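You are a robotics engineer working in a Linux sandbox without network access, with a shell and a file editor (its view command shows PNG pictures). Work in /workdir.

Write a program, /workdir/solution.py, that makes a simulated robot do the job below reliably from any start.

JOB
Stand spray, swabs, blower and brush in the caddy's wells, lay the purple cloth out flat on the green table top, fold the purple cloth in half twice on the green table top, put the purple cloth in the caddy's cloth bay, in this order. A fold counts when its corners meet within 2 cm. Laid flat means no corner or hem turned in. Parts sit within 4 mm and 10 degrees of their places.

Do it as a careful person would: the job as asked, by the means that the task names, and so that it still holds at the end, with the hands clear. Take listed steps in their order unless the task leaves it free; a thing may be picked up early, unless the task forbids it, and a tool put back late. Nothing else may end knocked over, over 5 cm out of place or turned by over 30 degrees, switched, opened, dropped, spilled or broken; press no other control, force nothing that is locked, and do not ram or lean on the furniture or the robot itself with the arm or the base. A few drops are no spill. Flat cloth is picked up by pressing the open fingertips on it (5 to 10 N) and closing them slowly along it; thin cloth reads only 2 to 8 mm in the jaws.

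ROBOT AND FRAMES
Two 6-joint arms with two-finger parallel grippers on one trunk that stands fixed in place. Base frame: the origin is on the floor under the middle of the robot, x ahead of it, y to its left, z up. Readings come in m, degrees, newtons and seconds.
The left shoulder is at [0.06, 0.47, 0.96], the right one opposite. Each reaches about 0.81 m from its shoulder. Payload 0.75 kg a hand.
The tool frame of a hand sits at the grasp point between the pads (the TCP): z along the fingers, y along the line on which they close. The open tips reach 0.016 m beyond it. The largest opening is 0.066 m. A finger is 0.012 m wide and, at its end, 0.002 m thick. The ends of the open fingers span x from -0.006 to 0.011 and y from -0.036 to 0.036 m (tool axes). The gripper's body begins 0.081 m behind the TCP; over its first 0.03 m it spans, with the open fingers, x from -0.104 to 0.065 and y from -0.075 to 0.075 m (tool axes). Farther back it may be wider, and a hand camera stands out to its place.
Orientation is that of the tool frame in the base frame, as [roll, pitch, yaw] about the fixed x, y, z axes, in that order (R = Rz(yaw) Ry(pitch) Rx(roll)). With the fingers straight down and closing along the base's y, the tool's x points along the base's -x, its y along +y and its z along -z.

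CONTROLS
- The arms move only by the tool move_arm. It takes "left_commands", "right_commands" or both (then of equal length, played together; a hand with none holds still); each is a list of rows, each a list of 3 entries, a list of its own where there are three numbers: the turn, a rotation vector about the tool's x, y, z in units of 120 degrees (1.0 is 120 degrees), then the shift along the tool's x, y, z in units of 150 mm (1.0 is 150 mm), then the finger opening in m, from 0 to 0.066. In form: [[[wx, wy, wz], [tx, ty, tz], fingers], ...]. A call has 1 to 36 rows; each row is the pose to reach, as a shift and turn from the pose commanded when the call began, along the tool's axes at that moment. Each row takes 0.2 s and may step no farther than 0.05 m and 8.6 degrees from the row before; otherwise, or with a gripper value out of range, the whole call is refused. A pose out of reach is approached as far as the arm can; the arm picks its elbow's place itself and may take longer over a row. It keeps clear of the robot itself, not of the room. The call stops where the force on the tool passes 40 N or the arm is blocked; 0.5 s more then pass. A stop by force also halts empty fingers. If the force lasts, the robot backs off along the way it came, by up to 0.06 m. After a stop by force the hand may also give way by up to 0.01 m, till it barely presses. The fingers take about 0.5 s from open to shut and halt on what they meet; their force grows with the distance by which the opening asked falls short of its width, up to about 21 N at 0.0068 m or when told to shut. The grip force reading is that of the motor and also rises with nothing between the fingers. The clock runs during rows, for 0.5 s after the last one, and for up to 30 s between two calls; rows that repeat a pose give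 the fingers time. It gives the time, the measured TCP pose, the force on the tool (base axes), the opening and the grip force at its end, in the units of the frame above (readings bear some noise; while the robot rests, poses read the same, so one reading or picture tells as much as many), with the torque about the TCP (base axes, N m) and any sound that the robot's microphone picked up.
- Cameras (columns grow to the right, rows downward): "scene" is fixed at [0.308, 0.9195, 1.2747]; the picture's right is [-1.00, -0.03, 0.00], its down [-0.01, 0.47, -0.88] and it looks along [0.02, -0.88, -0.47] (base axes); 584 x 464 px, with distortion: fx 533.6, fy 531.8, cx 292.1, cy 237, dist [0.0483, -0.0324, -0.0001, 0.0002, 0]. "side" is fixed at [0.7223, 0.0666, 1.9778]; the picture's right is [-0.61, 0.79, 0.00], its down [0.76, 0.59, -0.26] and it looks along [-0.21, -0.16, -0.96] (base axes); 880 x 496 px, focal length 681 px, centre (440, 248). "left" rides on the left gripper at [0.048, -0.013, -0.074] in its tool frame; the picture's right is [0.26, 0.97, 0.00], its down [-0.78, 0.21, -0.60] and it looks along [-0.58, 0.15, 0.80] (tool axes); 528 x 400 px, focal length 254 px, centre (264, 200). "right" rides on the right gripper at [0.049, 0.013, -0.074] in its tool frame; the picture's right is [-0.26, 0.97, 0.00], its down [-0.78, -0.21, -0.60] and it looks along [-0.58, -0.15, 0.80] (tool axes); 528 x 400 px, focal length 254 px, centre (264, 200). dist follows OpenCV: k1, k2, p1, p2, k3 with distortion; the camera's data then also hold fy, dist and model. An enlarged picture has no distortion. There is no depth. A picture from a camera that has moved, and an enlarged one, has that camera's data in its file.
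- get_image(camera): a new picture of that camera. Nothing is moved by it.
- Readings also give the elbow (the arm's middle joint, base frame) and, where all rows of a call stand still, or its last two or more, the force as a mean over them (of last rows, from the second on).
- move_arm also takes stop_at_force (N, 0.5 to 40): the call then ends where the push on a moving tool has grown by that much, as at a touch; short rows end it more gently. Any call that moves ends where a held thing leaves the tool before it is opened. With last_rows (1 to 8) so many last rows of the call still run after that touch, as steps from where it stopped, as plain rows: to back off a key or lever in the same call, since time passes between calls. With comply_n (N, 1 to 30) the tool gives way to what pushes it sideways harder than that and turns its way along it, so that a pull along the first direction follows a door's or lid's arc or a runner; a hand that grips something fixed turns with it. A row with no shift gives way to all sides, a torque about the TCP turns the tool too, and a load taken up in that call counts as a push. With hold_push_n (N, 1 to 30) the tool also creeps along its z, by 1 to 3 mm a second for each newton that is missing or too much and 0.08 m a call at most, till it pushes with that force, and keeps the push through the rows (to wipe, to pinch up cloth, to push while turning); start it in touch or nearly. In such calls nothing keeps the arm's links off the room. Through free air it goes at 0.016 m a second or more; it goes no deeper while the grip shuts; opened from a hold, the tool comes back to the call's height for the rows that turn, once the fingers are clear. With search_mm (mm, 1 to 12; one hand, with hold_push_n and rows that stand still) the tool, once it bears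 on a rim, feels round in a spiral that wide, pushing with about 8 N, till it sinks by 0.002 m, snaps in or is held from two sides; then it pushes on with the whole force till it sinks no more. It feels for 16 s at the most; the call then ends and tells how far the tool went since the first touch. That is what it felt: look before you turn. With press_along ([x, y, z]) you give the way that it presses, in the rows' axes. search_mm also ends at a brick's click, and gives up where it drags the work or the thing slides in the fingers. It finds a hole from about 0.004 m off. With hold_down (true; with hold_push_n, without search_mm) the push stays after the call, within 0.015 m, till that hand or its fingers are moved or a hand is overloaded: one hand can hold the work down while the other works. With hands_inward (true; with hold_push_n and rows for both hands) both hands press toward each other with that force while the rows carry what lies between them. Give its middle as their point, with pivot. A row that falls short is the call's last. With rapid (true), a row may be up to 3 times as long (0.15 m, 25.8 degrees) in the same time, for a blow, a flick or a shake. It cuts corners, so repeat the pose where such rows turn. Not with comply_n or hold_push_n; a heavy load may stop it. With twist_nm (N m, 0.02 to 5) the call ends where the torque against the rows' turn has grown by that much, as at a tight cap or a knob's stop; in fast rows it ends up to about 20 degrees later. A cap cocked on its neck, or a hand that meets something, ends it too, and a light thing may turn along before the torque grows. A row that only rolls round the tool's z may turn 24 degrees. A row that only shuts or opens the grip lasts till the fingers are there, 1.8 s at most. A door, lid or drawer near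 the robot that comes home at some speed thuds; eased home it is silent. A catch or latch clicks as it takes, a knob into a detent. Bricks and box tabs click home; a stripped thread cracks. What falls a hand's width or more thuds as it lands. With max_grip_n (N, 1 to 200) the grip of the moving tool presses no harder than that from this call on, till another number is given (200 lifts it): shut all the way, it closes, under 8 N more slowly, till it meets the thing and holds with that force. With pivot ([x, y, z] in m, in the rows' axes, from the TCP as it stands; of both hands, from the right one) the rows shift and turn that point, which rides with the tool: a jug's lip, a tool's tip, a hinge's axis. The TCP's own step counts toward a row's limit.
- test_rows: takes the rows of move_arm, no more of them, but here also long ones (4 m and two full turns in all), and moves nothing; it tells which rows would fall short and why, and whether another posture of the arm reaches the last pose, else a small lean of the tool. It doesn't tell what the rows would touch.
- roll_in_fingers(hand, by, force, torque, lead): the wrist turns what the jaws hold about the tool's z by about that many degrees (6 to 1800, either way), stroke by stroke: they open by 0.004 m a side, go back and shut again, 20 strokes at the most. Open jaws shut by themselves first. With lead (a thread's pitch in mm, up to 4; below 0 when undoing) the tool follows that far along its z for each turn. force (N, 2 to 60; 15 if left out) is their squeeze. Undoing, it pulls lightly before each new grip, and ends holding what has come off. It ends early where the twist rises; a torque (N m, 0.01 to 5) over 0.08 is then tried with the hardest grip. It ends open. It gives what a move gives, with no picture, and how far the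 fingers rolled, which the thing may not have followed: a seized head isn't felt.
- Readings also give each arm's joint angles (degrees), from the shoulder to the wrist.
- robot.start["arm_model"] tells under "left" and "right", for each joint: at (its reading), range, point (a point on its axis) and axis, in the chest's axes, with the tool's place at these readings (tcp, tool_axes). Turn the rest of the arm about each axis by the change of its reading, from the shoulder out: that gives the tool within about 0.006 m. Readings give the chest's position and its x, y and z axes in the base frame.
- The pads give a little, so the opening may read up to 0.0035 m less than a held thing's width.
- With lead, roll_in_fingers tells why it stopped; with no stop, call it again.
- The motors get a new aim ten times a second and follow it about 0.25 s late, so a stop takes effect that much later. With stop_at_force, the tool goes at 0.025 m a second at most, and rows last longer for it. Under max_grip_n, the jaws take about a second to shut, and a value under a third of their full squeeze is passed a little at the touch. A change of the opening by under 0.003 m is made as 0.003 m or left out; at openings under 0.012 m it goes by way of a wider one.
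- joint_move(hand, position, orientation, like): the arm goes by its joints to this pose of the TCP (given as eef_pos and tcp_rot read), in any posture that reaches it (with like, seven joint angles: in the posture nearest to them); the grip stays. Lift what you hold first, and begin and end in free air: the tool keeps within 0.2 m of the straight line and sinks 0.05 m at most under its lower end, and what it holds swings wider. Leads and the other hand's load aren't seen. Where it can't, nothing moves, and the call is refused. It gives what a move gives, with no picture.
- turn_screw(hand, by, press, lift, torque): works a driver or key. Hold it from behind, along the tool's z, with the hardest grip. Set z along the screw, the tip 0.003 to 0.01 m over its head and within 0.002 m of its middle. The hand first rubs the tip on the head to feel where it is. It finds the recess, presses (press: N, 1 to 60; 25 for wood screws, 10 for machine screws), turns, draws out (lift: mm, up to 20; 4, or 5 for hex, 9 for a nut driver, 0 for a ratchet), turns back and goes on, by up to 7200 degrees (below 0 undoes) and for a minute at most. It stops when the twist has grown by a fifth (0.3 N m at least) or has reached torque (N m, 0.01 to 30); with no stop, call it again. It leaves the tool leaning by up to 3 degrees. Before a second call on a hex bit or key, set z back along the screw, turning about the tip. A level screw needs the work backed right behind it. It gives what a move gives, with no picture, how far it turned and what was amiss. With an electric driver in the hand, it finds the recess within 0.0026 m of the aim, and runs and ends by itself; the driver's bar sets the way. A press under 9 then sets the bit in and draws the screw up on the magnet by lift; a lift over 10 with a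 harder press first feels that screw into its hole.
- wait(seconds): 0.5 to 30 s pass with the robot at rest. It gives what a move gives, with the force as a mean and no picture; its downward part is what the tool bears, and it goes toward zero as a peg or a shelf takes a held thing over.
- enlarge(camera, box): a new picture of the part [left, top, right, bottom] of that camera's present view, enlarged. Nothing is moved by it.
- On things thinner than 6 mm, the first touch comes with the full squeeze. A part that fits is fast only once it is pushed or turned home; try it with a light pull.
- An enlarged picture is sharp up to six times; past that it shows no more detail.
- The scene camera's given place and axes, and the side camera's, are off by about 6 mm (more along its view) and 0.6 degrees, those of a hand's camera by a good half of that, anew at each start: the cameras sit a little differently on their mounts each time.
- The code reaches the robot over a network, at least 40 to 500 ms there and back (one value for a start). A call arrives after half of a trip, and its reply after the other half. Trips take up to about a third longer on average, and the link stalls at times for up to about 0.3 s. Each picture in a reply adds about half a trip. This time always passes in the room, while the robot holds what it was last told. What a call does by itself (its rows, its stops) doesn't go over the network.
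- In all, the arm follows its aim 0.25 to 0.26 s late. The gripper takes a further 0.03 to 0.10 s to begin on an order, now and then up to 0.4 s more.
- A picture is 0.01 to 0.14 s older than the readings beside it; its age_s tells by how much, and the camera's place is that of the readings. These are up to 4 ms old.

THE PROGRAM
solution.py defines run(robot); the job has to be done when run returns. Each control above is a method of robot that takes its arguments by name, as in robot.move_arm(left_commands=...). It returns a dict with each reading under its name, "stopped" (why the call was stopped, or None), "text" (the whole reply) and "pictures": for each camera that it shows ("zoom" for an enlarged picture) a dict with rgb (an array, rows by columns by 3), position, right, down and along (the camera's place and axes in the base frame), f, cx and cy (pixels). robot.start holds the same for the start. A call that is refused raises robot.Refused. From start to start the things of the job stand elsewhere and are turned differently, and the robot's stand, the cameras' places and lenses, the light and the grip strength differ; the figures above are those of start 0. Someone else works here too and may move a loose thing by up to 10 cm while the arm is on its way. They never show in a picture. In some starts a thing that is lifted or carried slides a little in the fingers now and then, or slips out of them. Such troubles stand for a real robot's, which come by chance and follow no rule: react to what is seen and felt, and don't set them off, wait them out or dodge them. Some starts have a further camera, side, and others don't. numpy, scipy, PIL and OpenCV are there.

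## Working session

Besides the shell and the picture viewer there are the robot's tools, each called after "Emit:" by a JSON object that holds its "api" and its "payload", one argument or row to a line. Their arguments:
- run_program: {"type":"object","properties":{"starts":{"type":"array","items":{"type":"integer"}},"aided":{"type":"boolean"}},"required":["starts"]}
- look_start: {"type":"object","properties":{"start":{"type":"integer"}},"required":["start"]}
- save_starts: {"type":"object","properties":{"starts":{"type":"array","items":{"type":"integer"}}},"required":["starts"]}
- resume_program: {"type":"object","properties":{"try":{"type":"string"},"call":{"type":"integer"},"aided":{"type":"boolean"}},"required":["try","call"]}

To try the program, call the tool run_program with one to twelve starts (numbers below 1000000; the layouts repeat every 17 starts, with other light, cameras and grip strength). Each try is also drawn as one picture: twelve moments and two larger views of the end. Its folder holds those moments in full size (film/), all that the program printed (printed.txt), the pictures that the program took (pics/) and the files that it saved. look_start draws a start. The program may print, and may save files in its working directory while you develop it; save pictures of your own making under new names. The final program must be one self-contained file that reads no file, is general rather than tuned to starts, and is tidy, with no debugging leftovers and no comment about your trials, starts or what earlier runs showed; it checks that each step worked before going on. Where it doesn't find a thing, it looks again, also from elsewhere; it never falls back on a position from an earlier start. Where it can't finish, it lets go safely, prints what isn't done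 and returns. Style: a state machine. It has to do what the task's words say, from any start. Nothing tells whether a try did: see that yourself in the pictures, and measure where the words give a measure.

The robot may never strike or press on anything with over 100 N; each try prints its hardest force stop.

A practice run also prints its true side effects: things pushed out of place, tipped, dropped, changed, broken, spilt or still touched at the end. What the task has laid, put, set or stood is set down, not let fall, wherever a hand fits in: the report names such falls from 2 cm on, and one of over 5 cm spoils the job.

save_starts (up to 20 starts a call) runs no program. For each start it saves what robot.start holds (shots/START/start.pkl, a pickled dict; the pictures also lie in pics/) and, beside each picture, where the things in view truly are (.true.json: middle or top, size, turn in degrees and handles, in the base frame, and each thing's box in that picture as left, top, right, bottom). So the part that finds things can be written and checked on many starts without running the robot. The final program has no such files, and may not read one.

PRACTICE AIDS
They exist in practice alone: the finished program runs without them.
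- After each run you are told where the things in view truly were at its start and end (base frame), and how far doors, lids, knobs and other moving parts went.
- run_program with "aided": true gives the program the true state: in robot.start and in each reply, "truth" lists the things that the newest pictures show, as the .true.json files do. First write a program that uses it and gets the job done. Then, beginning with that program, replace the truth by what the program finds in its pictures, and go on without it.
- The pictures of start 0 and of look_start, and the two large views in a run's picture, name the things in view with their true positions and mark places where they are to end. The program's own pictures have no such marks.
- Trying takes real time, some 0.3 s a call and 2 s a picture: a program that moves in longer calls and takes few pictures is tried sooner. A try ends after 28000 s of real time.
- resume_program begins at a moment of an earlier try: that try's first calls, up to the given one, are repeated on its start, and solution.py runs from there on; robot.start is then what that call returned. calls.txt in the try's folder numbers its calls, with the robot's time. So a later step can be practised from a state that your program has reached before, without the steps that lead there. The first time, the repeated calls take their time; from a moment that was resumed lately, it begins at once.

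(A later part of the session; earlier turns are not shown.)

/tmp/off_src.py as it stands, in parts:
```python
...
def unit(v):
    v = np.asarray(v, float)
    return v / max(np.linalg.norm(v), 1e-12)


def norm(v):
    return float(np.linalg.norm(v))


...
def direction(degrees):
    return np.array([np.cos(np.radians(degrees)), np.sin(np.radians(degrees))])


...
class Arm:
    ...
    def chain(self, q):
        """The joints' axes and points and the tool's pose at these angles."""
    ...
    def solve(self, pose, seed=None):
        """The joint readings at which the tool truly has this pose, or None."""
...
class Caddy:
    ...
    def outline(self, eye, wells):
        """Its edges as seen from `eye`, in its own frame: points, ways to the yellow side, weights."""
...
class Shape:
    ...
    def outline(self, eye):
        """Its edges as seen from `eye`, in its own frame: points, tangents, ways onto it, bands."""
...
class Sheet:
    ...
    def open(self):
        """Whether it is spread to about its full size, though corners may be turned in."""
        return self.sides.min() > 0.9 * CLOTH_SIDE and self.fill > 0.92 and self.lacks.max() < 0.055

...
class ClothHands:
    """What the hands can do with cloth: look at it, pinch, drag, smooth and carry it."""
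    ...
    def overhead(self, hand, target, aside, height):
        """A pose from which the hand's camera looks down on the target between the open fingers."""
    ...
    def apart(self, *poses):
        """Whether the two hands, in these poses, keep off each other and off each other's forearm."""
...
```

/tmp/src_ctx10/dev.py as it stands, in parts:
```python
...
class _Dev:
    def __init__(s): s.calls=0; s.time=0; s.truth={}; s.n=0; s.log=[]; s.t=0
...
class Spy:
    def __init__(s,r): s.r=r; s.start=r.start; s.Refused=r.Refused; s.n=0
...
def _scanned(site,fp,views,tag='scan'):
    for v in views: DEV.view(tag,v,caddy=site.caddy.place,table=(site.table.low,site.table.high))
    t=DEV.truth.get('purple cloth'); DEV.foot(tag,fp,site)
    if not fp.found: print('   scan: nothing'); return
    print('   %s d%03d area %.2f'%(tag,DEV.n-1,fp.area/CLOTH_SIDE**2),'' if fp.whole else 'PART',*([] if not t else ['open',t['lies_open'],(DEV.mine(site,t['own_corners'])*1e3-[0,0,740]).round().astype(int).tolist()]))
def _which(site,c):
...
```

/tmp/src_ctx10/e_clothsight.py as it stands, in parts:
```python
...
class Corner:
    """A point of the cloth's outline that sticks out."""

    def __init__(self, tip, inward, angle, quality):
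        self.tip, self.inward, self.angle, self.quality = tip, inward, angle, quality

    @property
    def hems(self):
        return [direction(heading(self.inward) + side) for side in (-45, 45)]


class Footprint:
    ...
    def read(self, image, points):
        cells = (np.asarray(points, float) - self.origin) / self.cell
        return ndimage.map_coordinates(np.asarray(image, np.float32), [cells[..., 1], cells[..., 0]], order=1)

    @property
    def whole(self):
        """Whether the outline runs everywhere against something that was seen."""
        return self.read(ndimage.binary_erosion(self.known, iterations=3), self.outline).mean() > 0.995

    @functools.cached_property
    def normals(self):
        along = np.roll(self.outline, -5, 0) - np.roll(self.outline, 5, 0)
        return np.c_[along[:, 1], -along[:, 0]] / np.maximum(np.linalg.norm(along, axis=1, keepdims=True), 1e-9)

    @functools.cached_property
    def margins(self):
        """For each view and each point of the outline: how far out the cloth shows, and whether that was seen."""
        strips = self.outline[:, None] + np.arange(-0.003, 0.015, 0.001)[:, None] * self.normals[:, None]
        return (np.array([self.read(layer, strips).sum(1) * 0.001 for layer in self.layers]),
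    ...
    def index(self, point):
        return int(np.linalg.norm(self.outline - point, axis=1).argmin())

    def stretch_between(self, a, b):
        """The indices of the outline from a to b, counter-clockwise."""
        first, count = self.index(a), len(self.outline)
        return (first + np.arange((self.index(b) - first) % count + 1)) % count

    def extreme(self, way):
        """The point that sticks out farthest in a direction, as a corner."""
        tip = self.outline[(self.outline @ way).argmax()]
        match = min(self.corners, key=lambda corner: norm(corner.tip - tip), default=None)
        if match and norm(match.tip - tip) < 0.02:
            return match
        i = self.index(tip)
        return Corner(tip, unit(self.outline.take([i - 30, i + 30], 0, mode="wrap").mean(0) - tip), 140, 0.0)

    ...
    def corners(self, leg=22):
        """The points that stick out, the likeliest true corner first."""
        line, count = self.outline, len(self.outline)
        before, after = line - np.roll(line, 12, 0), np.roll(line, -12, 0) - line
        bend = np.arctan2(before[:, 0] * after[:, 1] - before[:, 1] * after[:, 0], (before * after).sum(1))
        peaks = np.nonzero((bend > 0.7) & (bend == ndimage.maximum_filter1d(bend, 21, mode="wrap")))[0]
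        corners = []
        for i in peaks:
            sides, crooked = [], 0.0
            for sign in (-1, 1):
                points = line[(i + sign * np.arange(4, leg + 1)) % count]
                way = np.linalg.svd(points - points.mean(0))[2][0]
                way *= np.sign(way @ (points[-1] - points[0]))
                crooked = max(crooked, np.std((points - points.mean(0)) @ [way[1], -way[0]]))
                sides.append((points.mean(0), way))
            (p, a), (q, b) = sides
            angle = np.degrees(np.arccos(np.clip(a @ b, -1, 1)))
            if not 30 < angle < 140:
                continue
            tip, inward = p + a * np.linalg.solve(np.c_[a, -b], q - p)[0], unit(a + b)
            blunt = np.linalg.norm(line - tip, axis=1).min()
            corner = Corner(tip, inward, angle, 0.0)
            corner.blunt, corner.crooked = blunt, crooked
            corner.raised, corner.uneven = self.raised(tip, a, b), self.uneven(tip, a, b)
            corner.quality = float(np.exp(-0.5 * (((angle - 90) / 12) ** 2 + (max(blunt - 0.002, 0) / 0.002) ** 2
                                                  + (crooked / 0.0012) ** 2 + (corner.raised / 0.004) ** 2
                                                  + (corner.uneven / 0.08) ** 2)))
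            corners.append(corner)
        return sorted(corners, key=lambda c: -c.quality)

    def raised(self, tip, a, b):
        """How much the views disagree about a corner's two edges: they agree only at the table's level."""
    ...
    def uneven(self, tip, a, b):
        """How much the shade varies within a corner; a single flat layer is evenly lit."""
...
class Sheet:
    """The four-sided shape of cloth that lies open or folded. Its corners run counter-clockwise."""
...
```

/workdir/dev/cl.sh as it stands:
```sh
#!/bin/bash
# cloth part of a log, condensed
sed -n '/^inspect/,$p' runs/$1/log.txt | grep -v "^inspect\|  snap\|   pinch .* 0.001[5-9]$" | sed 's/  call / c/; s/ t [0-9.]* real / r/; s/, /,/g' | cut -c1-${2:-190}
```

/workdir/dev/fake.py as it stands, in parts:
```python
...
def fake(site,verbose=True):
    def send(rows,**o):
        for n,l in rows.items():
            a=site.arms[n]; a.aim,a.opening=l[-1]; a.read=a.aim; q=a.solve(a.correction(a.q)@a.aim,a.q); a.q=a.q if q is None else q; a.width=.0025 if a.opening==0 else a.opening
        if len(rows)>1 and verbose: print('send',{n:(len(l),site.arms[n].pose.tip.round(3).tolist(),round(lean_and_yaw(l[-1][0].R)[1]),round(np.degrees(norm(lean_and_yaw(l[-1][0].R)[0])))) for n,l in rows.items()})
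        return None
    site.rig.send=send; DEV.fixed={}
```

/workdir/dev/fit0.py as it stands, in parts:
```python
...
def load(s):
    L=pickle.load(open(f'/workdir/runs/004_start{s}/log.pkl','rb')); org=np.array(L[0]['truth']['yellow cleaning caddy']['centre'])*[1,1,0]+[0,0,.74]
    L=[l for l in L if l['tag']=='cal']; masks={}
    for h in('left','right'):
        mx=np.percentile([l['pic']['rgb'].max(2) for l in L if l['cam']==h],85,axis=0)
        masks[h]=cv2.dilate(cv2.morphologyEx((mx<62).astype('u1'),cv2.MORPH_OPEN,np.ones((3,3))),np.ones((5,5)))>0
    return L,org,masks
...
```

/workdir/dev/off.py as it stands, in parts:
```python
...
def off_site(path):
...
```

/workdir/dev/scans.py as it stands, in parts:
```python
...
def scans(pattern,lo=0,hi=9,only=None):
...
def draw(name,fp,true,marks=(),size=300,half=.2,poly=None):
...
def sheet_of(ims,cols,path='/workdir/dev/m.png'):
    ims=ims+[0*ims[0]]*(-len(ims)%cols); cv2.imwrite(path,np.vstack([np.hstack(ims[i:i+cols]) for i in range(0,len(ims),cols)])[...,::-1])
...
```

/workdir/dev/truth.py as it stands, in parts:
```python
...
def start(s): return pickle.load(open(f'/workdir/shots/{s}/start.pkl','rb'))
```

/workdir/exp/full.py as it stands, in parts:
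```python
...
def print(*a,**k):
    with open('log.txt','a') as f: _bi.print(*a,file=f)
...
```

View /workdir/dev/m.png

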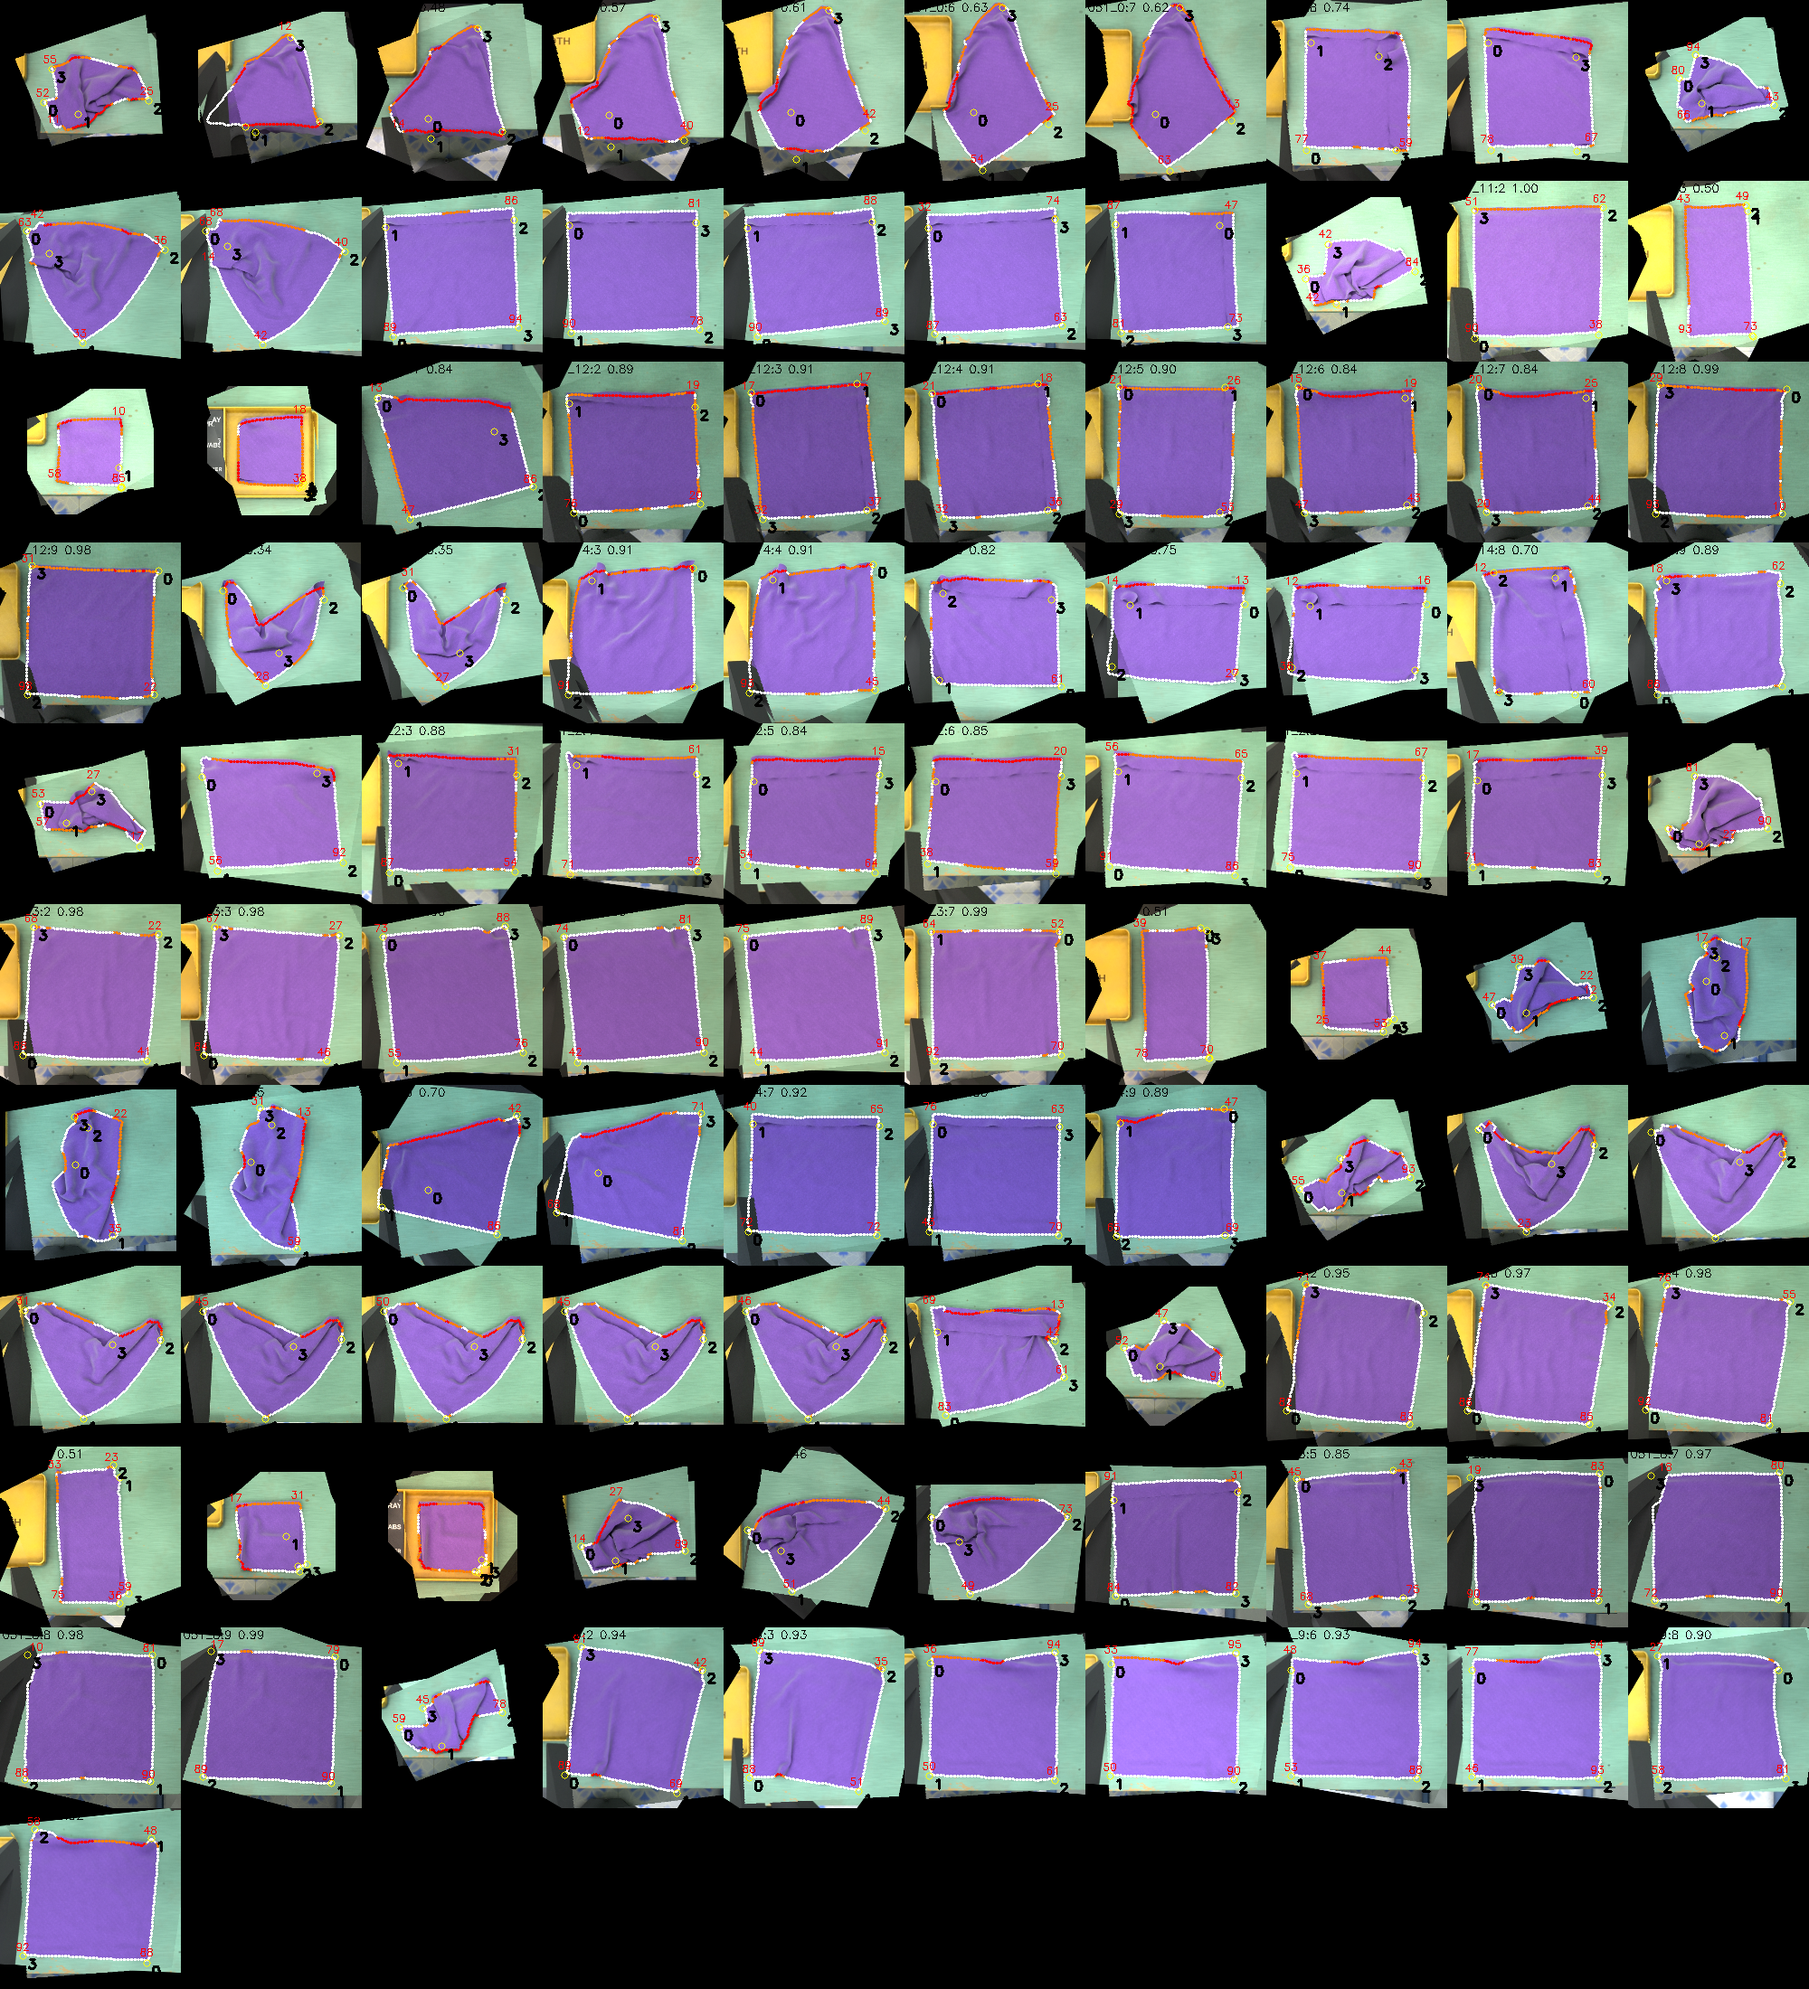

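```bash
cd /workdir && grep -n "blocked" runs/051_start*/log.txt | cut -c1-260 | head -20; ls runs/051_start14 | head -30; grep -n -B3 -A3 "blocked" runs/051_start14/calls.txt | cut -c1-400 | head -30; python3 - <<'E'
import pickle,numpy as np
s=pickle.load(open('shots/0/start.pkl','rb')); print(s['arm_model']['right']['range'], s['arm_model']['right']['at'])
E
```

```text
runs/051_start14/log.txt:90:   !! move_arm stopped in row 23 (right hand): the arm was blocked (upper arm on something outside); the commanded pose is no []
runs/051_start14/log.txt:91:trouble: the right hand was stopped on its way (stopped in row 23 (right hand): the arm was blocked (upper arm on something outside); the commanded pose is now the measured one)
runs/051_start14/log.txt:94:   !! move_arm stopped in row 4 (right hand): the arm was blocked (upper arm on something outside); the commanded pose is now []
runs/051_start14/log.txt:95:trouble: the right hand was stopped on its way (stopped in row 4 (right hand): the arm was blocked (upper arm on something outside); the commanded pose is now the measured one)
runs/051_start14/log.txt:98:   !! move_arm stopped in row 4 (right hand): the arm was blocked (upper arm on something outside); the commanded pose is now []
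runs/051_start14/log.txt:99:trouble: the right hand was stopped on its way (stopped in row 4 (right hand): the arm was blocked (upper arm on something outside); the commanded pose is now the measured one)
runs/051_start14/log.txt:102:   !! move_arm stopped in row 4 (right hand): the arm was blocked; the commanded pose is now the measured one []
runs/051_start14/log.txt:103:trouble: the right hand was stopped on its way (stopped in row 4 (right hand): the arm was blocked; the commanded pose is now the measured one)
runs/051_start7/log.txt:116:   !! move_arm stopped in row 2 (right hand): the arm was blocked (upper arm on something outside); the commanded pose is now []
runs/051_start7/log.txt:117:trouble: the right hand was stopped on its way (stopped in row 2 (right hand): the arm was blocked (upper arm on something outside); the commanded pose is now the measured one)
calls.txt
d000_scan.png
d001_hang.png
d002_laid.png
d003_scan.png
d004_scan.png
d005_hang.png
d006_laid.png
d007_scan.png
d008_scan.png
d009_hang.png
d010_laid.png
d011_scan.png
d012_hang.png
d013_laid.png
d014_scan.png
d015_scan.png
d016_hang.png
d017_laid.png
d018_scan.png
d019_hang.png
d020_laid.png
d021_scan.png
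d022_scan.png
d023_hang.png
d024_laid.png
d025_scan.png
d026_scan.png
film
film.png
[[-175.0, 175.0], [-104.0, 70.0], [0.0, 0.0], [2.0, 178.0], [-175.0, 175.0], [-105.0, 126.0], [-175.0, 175.0]] [60.58, 16.79, 0.0, 64.98, 0.11, 99.05, 60.2]
```

```bash
cd /workdir && cat dev/fake.py dev/off.py exp/full.py; grep -n "HALF\|BAY\|FLOOR_Z\|INSERT_Z" src/b_caddy.py | head; grep -n "class Table" -A40 src/b_*.py | head -70
```

```text
from off import *
def fake(site,verbose=True):
    def send(rows,**o):
        for n,l in rows.items():
            a=site.arms[n]; a.aim,a.opening=l[-1]; a.read=a.aim; q=a.solve(a.correction(a.q)@a.aim,a.q); a.q=a.q if q is None else q; a.width=.0025 if a.opening==0 else a.opening
        if len(rows)>1 and verbose: print('send',{n:(len(l),site.arms[n].pose.tip.round(3).tolist(),round(lean_and_yaw(l[-1][0].R)[1]),round(np.degrees(norm(lean_and_yaw(l[-1][0].R)[0])))) for n,l in rows.items()})
        return None
    site.rig.send=send; DEV.fixed={}
"""offline helpers: from off import *; site=off_site('runs/X')"""
import sys,glob,pickle,os
sys.path.insert(0,'/workdir')
src='\n\n'.join(open(f).read() for f in sorted(glob.glob('/workdir/src/[a-z]_*.py')))+'\nSTATE=None\n'+open('/workdir/src/dev.py').read()
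open('/tmp/off_src.py','w').write(src)
exec(compile(src,'/tmp/off_src.py','exec'))
def off_site(path):
    S=pickle.load(open(path if path.endswith('.pkl') else path+'/state.pkl','rb'))
    for h in HANDS: S['start']['pictures'][h]['rgb']=np.zeros((400,528,3),'u1')
    class _R: start=S['start']
    rig=Rig(_R); site=Site(rig)
    for h,a in rig.arms.items():
        a.errors=S['errors'][h]; site.fingers[h]=np.unpackbits(S['fingers'][h])[:400*528].reshape(400,528)>0
    site.balance=S.get('balance',site.balance); site.caddy=Caddy(*S['caddy']); site.table=Table.__new__(Table); site.table.low,site.table.high=S['table']
    return site
def off_foot(files):
    views=[load_view(f) for f in files]
    rough=Footprint(views[:1],[.45,-.2],.42,cell=.003)
    reach=np.linalg.norm(rough.outline-rough.middle,axis=1).max()+.025
    return Footprint(views,rough.middle,reach+.02),views
MINUTES=45
def print(*a,**k):
    with open('log.txt','a') as f: _bi.print(*a,file=f)
def dev_job(robot):
    robot=Spy(robot); DEV.attach(robot); DEV.t0=_time.time(); DEV.deadline=DEV.t0+60*MINUTES; DEV.trail=[]
    DEV.fixed={c:dict({k:v for k,v in p.items() if k!='rgb'},shape=p['rgb'].shape[:2]) for c,p in robot.start['pictures'].items()}
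    return robot,Job(robot)
def dev_state_hook(job,state):
    site=job.site
    if site.table is not None:
        DEV.centre=np.array([(site.table.low[0]+site.table.high[0])/2-.03,site.caddy.pose.p[1]-.36,.74])
        if state.__name__=='inspect' and 'inspect' not in DEV.trail: DEV.keep('state',dev_state(site))
    DEV.trail.append(state.__name__)
    print(state.__name__,job.name or '','call',DEV.calls,'t',DEV.time,'real %.1f'%((_time.time()-DEV.t0)/60))
DEV.state=dev_state_hook
def run(robot):
    robot,job=dev_job(robot); end='done'
    try: job.run(job.survey)
    except GiveUp as e: end='GIVEUP %s'%e
    except TimeUp: end='TIMEUP'
    except Exception: end='CRASH'; print(_tb.format_exc())
    cloth=[s for s in DEV.trail if s in('spread','smooth','fold','stow','recover')]
    _bi.print(end,len(job.stocker.seated),' '.join(cloth),'calls',DEV.calls,'real %.0f'%((_time.time()-DEV.t0)/60)); print('END',end)
37:    HALF = (0.105, 0.17)
38:    RIM_Z, INSERT_Z, FLOOR_Z = 0.026, 0.022, 0.004
43:    BAY, BAY_HALF = (0.0, -0.064), 0.101
49:    def well(self, name, z=INSERT_Z):
55:        outside = np.linalg.norm(np.maximum(abs(local) - [*self.HALF, self.RIM_Z], 0), axis=1)
56:        wall = (self.BAY_HALF - abs(local[:, :2] - self.BAY)).min(1)
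57:        inside = np.minimum(local[:, 2] - self.FLOOR_Z, np.hypot(wall, np.maximum(local[:, 2] - self.RIM_Z, 0)))
72:            inside = (abs(u) < cls.HALF[0]) & (abs(v) < cls.HALF[1])
73:            around = (abs(u) < cls.HALF[0] + 0.03) & (abs(v) < cls.HALF[1] + 0.03)
74:            dark = (abs(u) < cls.HALF[0] - cls.WALL) & (v > cls.DIVIDER_Y) & (v < cls.HALF[1] - cls.WALL)
src/b_caddy.py:207:class Table:
src/b_caddy.py-208-    """The green top as a box in x and y; walls may stand at its edges."""
src/b_caddy.py-209-
src/b_caddy.py-210-    def __init__(self, views, caddy):
src/b_caddy.py-211-        cell = 0.004
src/b_caddy.py-212-        xs, ys = np.arange(0.0, 1.2, cell), np.arange(-1.0, 0.8, cell)
src/b_caddy.py-213-        green = top_view(views, [is_green(v.rgb) for v in views], xs, ys, TABLE_Z)[0] > 0.45
src/b_caddy.py-214-        labels, count = ndimage.label(ndimage.binary_opening(green, iterations=2))
src/b_caddy.py-215-        if not count:
src/b_caddy.py-216-            raise Trouble("the green table top was not found")
src/b_caddy.py-217-        green = labels == np.bincount(labels[labels > 0]).argmax()
src/b_caddy.py-218-        columns = np.nonzero(green.sum(0) > 0.3 * green.sum(0).max())[0]
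src/b_caddy.py-219-        rows = np.nonzero(green.sum(1) > 0.3 * green.sum(1).max())[0]
src/b_caddy.py-220-        self.low = np.array([xs[columns[0]], ys[rows[0]]])
src/b_caddy.py-221-        self.high = np.array([xs[columns[-1]], ys[rows[-1]]])
src/b_caddy.py-222-
src/b_caddy.py-223-    def inset(self, points):
src/b_caddy.py-224-        """How far inside the edges the points lie."""
src/b_caddy.py-225-        xy = np.asarray(points)[..., :2]
src/b_caddy.py-226-        return np.minimum(xy - self.low, self.high - xy).min(-1)
```

```bash
cd /workdir && sed -n '84,106p' runs/051_start14/log.txt | cut -c1-120; sed -n '110,118p' runs/051_start7/log.txt | cut -c1-120; cat > dev/t_over.py <<'E'
import sys; sys.path.insert(0,'/workdir/dev')
from fake import *
for r in ('051_start14','051_start7','051_start12','051_start6','051_start3','051_start0'):
    site=off_site('runs/'+r); fake(site,False); H=ClothHands(site); t=site.table; c=(t.low+t.high)/2; a=site.arms['right']
    print(r,t.low,t.high)
    for dy in (-.14,-.32):
        p=H.overhead('right',c+(0,dy),np.array([-.35,0]),.5); q=a.solve(p)
        print('  ',p.p.round(3),np.degrees(q).round(),'elbow',a.chain(q)[1][2].round(3),'wrist',a.chain(q)[1][4].round(3))
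E
python3 dev/t_over.py; ls runs/051_start14/film | head -20
```

```text
   seat 0 [-0.2  0.1  5. ] 0.5 true [-2  1  6] 1
   pressed 24.7 -19.7 true [  0  -1 -18] 1
check_seat brush call 143 t 222.5 real 7.2
   seated? 0.49 [ 1.  -0.3 -4.8] 0.0 true [  0  -1 -18] 0
next_thing brush call 144 t 222.5 real 7.2
inspect  call 144 t 222.5 real 7.2
   !! move_arm stopped in row 23 (right hand): the arm was blocked (upper arm on something outside); the commanded pose 
trouble: the right hand was stopped on its way (stopped in row 23 (right hand): the arm was blocked (upper arm on someth
recover  call 146 t 230.2 real 7.3
inspect  call 146 t 230.2 real 7.3
   !! move_arm stopped in row 4 (right hand): the arm was blocked (upper arm on something outside); the commanded pose i
trouble: the right hand was stopped on its way (stopped in row 4 (right hand): the arm was blocked (upper arm on somethi
recover  call 147 t 231.6 real 7.4
inspect  call 147 t 231.6 real 7.4
   !! move_arm stopped in row 4 (right hand): the arm was blocked (upper arm on something outside); the commanded pose i
trouble: the right hand was stopped on its way (stopped in row 4 (right hand): the arm was blocked (upper arm on somethi
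recover  call 148 t 233.0 real 7.4
inspect  call 148 t 233.0 real 7.4
   !! move_arm stopped in row 4 (right hand): the arm was blocked; the commanded pose is now the measured one []
trouble: the right hand was stopped on its way (stopped in row 4 (right hand): the arm was blocked; the commanded pose i
recover  call 149 t 234.4 real 7.4
inspect  call 149 t 234.4 real 7.4
   scan d000 area 0.25  open 0.26 [[383, -98, 1], [347, -183, 0], [339, -329, 1], [453, -202, 1]]
   seat 0 [-0.5  0.4  5.9] 0.4 true [-2  1  7] 1
   pressed 25.8 -20.0 true [  0   1 -18] 0
check_seat brush call 180 t 301.5 real 9.0
   seated? 0.31 [ 0.2 -0.4 -0.4] 0.0 true [  0  -1 -18] 0
next_thing brush call 181 t 301.5 real 9.0
inspect  call 181 t 301.5 real 9.0
   !! move_arm stopped in row 2 (right hand): the arm was blocked (upper arm on something outside); the commanded pose i
trouble: the right hand was stopped on its way (stopped in row 2 (right hand): the arm was blocked (upper arm on somethi
recover  call 185 t 312.7 real 9.2
051_start14 [ 0.088 -0.66 ] [0.72  0.424]
   [ 0.277 -0.254  1.165] [  80.  -30.  122.  -65.   73. -112.] elbow [ 0.043 -0.568  1.249] wrist [ 0.094 -0.273  1.241]
   [ 0.274 -0.451  1.164] [ 62. -45. 128. -63.  94. -96.] elbow [-0.019 -0.618  1.215] wrist [ 0.122 -0.355  1.251]
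051_start7 [ 0.228 -0.648] [0.748 0.416]
   [ 0.361 -0.257  1.164] [  63.  -20.  114.  -65.   65. -107.] elbow [ 0.039 -0.51   1.262] wrist [ 0.176 -0.244  1.242]
   [ 0.356 -0.45   1.163] [ 39. -32. 121. -60.  74. -98.] elbow [-0.024 -0.539  1.246] wrist [ 0.208 -0.349  1.253]
051_start12 [ 0.228 -0.648] [0.752 0.428]
   [ 0.364 -0.251  1.165] [  63.  -18.  113.  -67.   66. -111.] elbow [ 0.042 -0.504  1.264] wrist [ 0.18  -0.239  1.241]
   [ 0.36  -0.443  1.164] [  40.  -31.  121.  -62.   75. -101.] elbow [-0.021 -0.537  1.247] wrist [ 0.21  -0.345  1.251]
051_start6 [ 0.228 -0.7  ] [0.752 0.372]
   [ 0.361 -0.309  1.164] [  58.  -24.  117.  -64.   71. -107.] elbow [ 0.024 -0.527  1.258] wrist [ 0.184 -0.273  1.243]
   [ 0.353 -0.5    1.162] [ 28. -31. 119. -56.  77. -99.] elbow [-0.034 -0.519  1.247] wrist [ 0.231 -0.379  1.26 ]
051_start3 [ 0.276 -0.644] [0.796 0.424]
   [ 0.409 -0.255  1.165] [  56.  -12.  107.  -69.   64. -109.] elbow [ 0.057 -0.474  1.266] wrist [ 0.225 -0.227  1.241]
   [ 0.404 -0.445  1.163] [  33.  -24.  115.  -64.   69. -101.] elbow [ 0.005 -0.506  1.259] wrist [ 0.256 -0.342  1.251]
051_start0 [ 0.328 -0.652] [0.852 0.424]
   [ 0.463 -0.26   1.164] [  49.   -4.   99.  -67.   62. -107.] elbow [ 0.084 -0.443  1.264] wrist [ 0.28  -0.217  1.241]
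   [ 0.457 -0.449  1.162] [  27.  -14.  107.  -62.   65. -101.] elbow [ 0.046 -0.477  1.266] wrist [ 0.313 -0.341  1.252]
00_0s.png
01_37s.png
02_76s.png
03_118s.png
04_169s.png
05_248s.png
06_309s.png
07_439s.png
08_611s.png
09_752s.png
10_882s.png
11_983s.png
```

View /workdir/runs/051_start14/film.png

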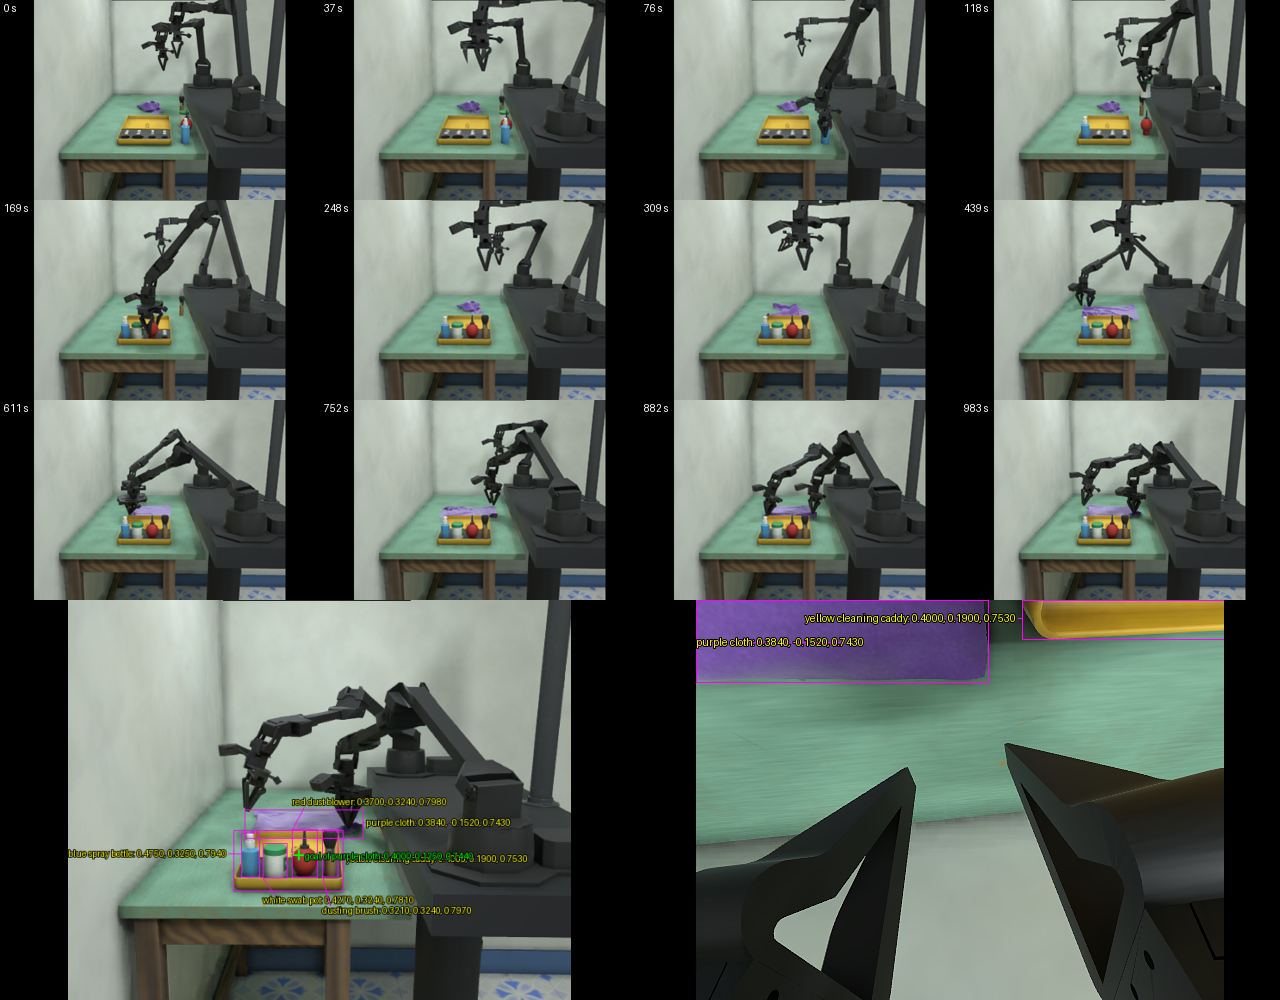

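```bash
cd /workdir && sed -n '180,190p' runs/051_start7/calls.txt | cut -c1-250; ls runs/051_start7/pics | sed -n '1,200p' | tr '\n' ' ' | cut -c1-1500; dev/cl.sh 051_start7 | head -12; grep -ln "upper arm" runs/*/printed.txt runs/*/log.txt 2>/dev/null | head -20
```

```text
180 301.5 s move_arm
181 301.8 s get_image
182 304.3 s move_arm
183 310.6 s move_arm
184 310.9 s get_image
185 312.7 s move_arm
186 313.9 s move_arm
187 314.2 s get_image
188 315.6 s move_arm
189 315.9 s get_image
190 316.4 s enlarge
000_left.json 000_left.png 000_right.json 000_right.png 000_scene.json 000_scene.png 000_side.json 000_side.png 004_left.json 004_left.png 006_left.json 006_left.png 008_left.json 008_left.png 011_left.json 011_left.png 013_left.json 013_left.png 016_left.json 016_left.png 018_left.json 018_left.png 020_left.json 020_left.png 024_right.json 024_right.png 027_right.json 027_right.png 029_right.json 029_right.png 031_right.json 031_right.png 034_right.json 034_right.png 036_right.json 036_right.png 038_right.json 038_right.png 041_right.json 041_right.png 044_right.json 044_right.png 046_right.json 046_right.png 050_left.json 050_left.png 053_left.json 053_left.png 055_left.json 055_left.png 058_left.json 058_left.png 060_left.json 060_left.png 063_left.json 063_left.png 065_left.json 065_left.png 067_left.json 067_left.png 070_left.json 070_left.png 073_left.json 073_left.png 075_left.json 075_left.png 081_left.json 081_left.png 084_left.json 084_left.png 086_left.json 086_left.png 090_left.json 090_left.png 093_left.json 093_left.png 095_left.json 095_left.png 098_left.json 098_left.png 100_left.json 100_left.png 102_left.json 102_left.png 105_left.json 105_left.png 107_left.json 107_left.png 109_left.json 109_left.png 112_left.json 112_left.png 114_left.json 114_left.png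 117_left.json 117_left.png 119_left.json 119_left.png 125_left.json 125_left.png 127_left.json 127_left.png 130_left.json 130_left.png 132_left.json 132_left.png 134_left.json 134_left.png 137_left.json 137_
   !! move_arm stopped in row 2 (right hand): the arm was blocked (upper arm on something outside); the commanded pose is now []
trouble: the right hand was stopped on its way (stopped in row 2 (right hand): the arm was blocked (upper arm on something outside); the commanded pose is now the measured one)
recover c185 r9.2
   scan d000 area 0.20  open 0.21 [[453,-186,1],[405,-272,0],[348,-394,1],[497,-278,1]]
spread c194 r9.4
   pair #0+3 q0.42 #2+1 q0.91 False
   shift [-0.1   0.17]
   scan d001 area 0.24  open 0.24 [[346,-17,2],[301,-105,0],[259,-252,1],[413,-114,1]]
spread c208 r11.8
   pair #3+3 q0.44 #2+3 q0.92 True
   stretch 0.230 0.243
   laid False short 0.024 t 412.7
runs/051_start14/log.txt
runs/051_start7/log.txt
```

```bash
cd /workdir && sed -n '/laid False short 0.132 t 298/,+26p' runs/051_start0/log.txt | cut -c1-420; ls runs/051_start0/d00* | head; grep -n "aloft\|def backed_off" -A0 src/*.py | head
```

```text
   laid False short 0.132 t 298.6
trouble: the right hand did not get where it was sent
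recover  call 186 t 309.8 real 14.9
   !! move_arm stopped in row 4 (left hand): the force on the tool passed its limit at 40 N (the readings are from after the  []
inspect  call 190 t 315.8 real 15.4
   !! move_arm stopped in row 7 (left hand): the force on the tool passed its limit at 40 N (the readings are from after the  []
trouble: the left hand was stopped on its way (stopped in row 7 (left hand): the force on the tool passed its limit at 40 N (the readings are from after the stop) (hand on the other arm); the commanded pose is now the measured one)
recover  call 191 t 317.8 real 15.5
inspect  call 193 t 320.9 real 15.6
   !! move_arm stopped in row 3 (left hand): the force on the tool passed its limit at 40 N (the readings are from after the  []
trouble: the left hand was stopped on its way (stopped in row 3 (left hand): the force on the tool passed its limit at 40 N (the readings are from after the stop) (hand on the other arm); the commanded pose is now the measured one)
recover  call 194 t 322.3 real 15.6
inspect  call 194 t 322.3 real 15.6
   !! move_arm stopped in row 4 (left hand): the force on the tool passed its limit at 40 N (the readings are from after the  []
trouble: the left hand was stopped on its way (stopped in row 4 (left hand): the force on the tool passed its limit at 40 N (the readings are from after the stop); the commanded pose is now the measured one)
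recover  call 195 t 323.8 real 15.6
inspect  call 195 t 323.8 real 15.6
   !! move_arm stopped in row 4 (left hand): the force on the tool passed its limit at 40 N (the readings are from after the  []
trouble: the left hand was stopped on its way (stopped in row 4 (left hand): the force on the tool passed its limit at 40 N (the readings are from after the stop); the commanded pose is now the measured one)
recover  call 196 t 325.3 real 15.7
inspect  call 196 t 325.3 real 15.7
   scan d004 area 0.39 PART open 0.41 [[323, -4, 0], [309, -27, -167], [337, -184, -63], [540, -113, 1]]
spread  call 204 t 339.9 real 16.0
inspect  call 211 t 354.3 real 16.7
   scan d005 area 0.48  open 0.5 [[357, 1, 1], [309, -6, -126], [326, -180, -42], [577, -121, 1]]
spread  call 219 t 373.6 real 17.1
inspect  call 226 t 387.2 real 17.8
runs/051_start0/d000_scan.png
runs/051_start0/d001_scan.png
runs/051_start0/d002_hang.png
runs/051_start0/d003_laid.png
runs/051_start0/d004_scan.png
runs/051_start0/d005_scan.png
runs/051_start0/d006_scan.png
runs/051_start0/d007_scan.png
runs/051_start0/d008_scan.png
runs/051_start0/d009_scan.png
src/d_stock.py:128:    def backed_off(self, pose, by=BACK_OFF):
--
src/f_cloth.py:117:    def aloft(self, hand, tip, axes):
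--
src/f_cloth.py:128:    def both_aloft(self, tips, axes):
--
src/f_cloth.py:131:            poses = [self.aloft(hand, tip, turn(side * tilt * way) @ R)
--
src/f_cloth.py:308:        self.site.travel("right", self.aloft("right", tip, hand_axes(0)))
--
```

```bash
cd /workdir && cp -r src /tmp/src_ctx13 && python3 - <<'E'
import re
p='src/e_clothsight.py'; s=open(p).read()
s=s.replace('''    @property
    def whole(self):
        """Whether the outline runs everywhere against something that was seen."""
        return self.read(ndimage.binary_erosion(self.known, iterations=3), self.outline).mean() > 0.995
''','''    @property
    def unseen(self):
        """The points of the outline beyond which nothing was seen."""
        return self.outline[self.read(ndimage.binary_erosion(self.known, iterations=3), self.outline) < 0.5]
''')
old=s[s.index('    def extreme(self, way):'):s.index('    @functools.cached_property\n    def corners')]
new='''    def corner_at(self, tip, within):
        """The likeliest true corner near a point of the outline, else that point itself."""
        near = [corner for corner in self.corners if norm(corner.tip - tip) < (within if corner.quality > 0.1 else 0.02)]
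        if near:
            return max(near, key=lambda corner: corner.quality - 5 * norm(corner.tip - tip))
        i = self.index(tip)
        return Corner(tip, unit(self.outline.take([i - 30, i + 30], 0, mode="wrap").mean(0) - tip), 0.0)

    def extreme(self, way):
        """The corner that sticks out farthest in a direction."""
        return self.corner_at(self.outline[(self.outline @ way).argmax()], 0.02)

    def triangle(self):
        """The corners of the largest triangle that the cloth spans, clockwise; the last and the first lie farthest apart."""
        hull = cv2.convexHull(np.float32(self.outline[::8]), clockwise=True)[:, 0].astype(float)
        triples = np.array(list(itertools.combinations(hull, 3)))
        tips = triples[abs(np.linalg.det(triples[:, 1:] - triples[:, :1])).argmax()]
        tips = np.roll(tips, -np.linalg.norm(tips - np.roll(tips, 1, 0), axis=1).argmax(), 0)
        return [self.corner_at(tip, 0.06) for tip in tips]

'''
s=s.replace(old,new)
s=s.replace('''    def __init__(self, tip, inward, angle, quality):
        self.tip, self.inward, self.angle, self.quality = tip, inward, angle, quality
''','''    def __init__(self, tip, inward, quality):
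        self.tip, self.inward, self.quality = tip, inward, quality
''')
old=s[s.index('            tip, inward = p + a * np.linalg.solve'):s.index('        return sorted(corners, key=lambda c: -c.quality)')]
new='''            tip = p + a * np.linalg.solve(np.c_[a, -b], q - p)[0]
            blunt = max(np.linalg.norm(line - tip, axis=1).min() - 0.002, 0)
            faults = [(angle - 90) / 12, blunt / 0.002, crooked / 0.0012,
                      self.raised(tip, a, b) / 0.004, self.uneven(tip, a, b) / 0.08]
            corners.append(Corner(tip, unit(a + b), np.exp(-0.5 * norm(faults) ** 2)))
'''
s=s.replace(old,new)
old=s[s.index('    def stretch_between('):s.index('    def corner_at(')]
s=s.replace(old,'')
open(p,'w').write(s)
p='src/dev.py'; s=open(p).read(); s=s.replace("'' if fp.whole else 'PART'","'' if not len(fp.unseen) else 'PART%d'%len(fp.unseen)"); open(p,'w').write(s)
E
cat > dev/t_tri.py <<'E'
import sys; sys.path.insert(0,'/workdir/dev')
from scans import *
ims=[]
for pat in sys.argv[1:]:
  for n,s,fp,t in scans(pat,hi=.66):
    if Sheet(fp).fill>.9 and Sheet(fp).fill<1.05 and fp.area<.53*.0961 and min(Sheet(fp).sides)<.18: continue
    a,b,c=fp.triangle()
    ims.append(draw(n,fp,t,marks=[(a.tip,b.tip),(b.tip,c.tip)],size=200,half=.21))
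print(len(ims)); sheet_of(ims[:63],9)
E
python3 dev/t_tri.py 'runs/051_*' 'runs/049_*'
```

```text
49
```

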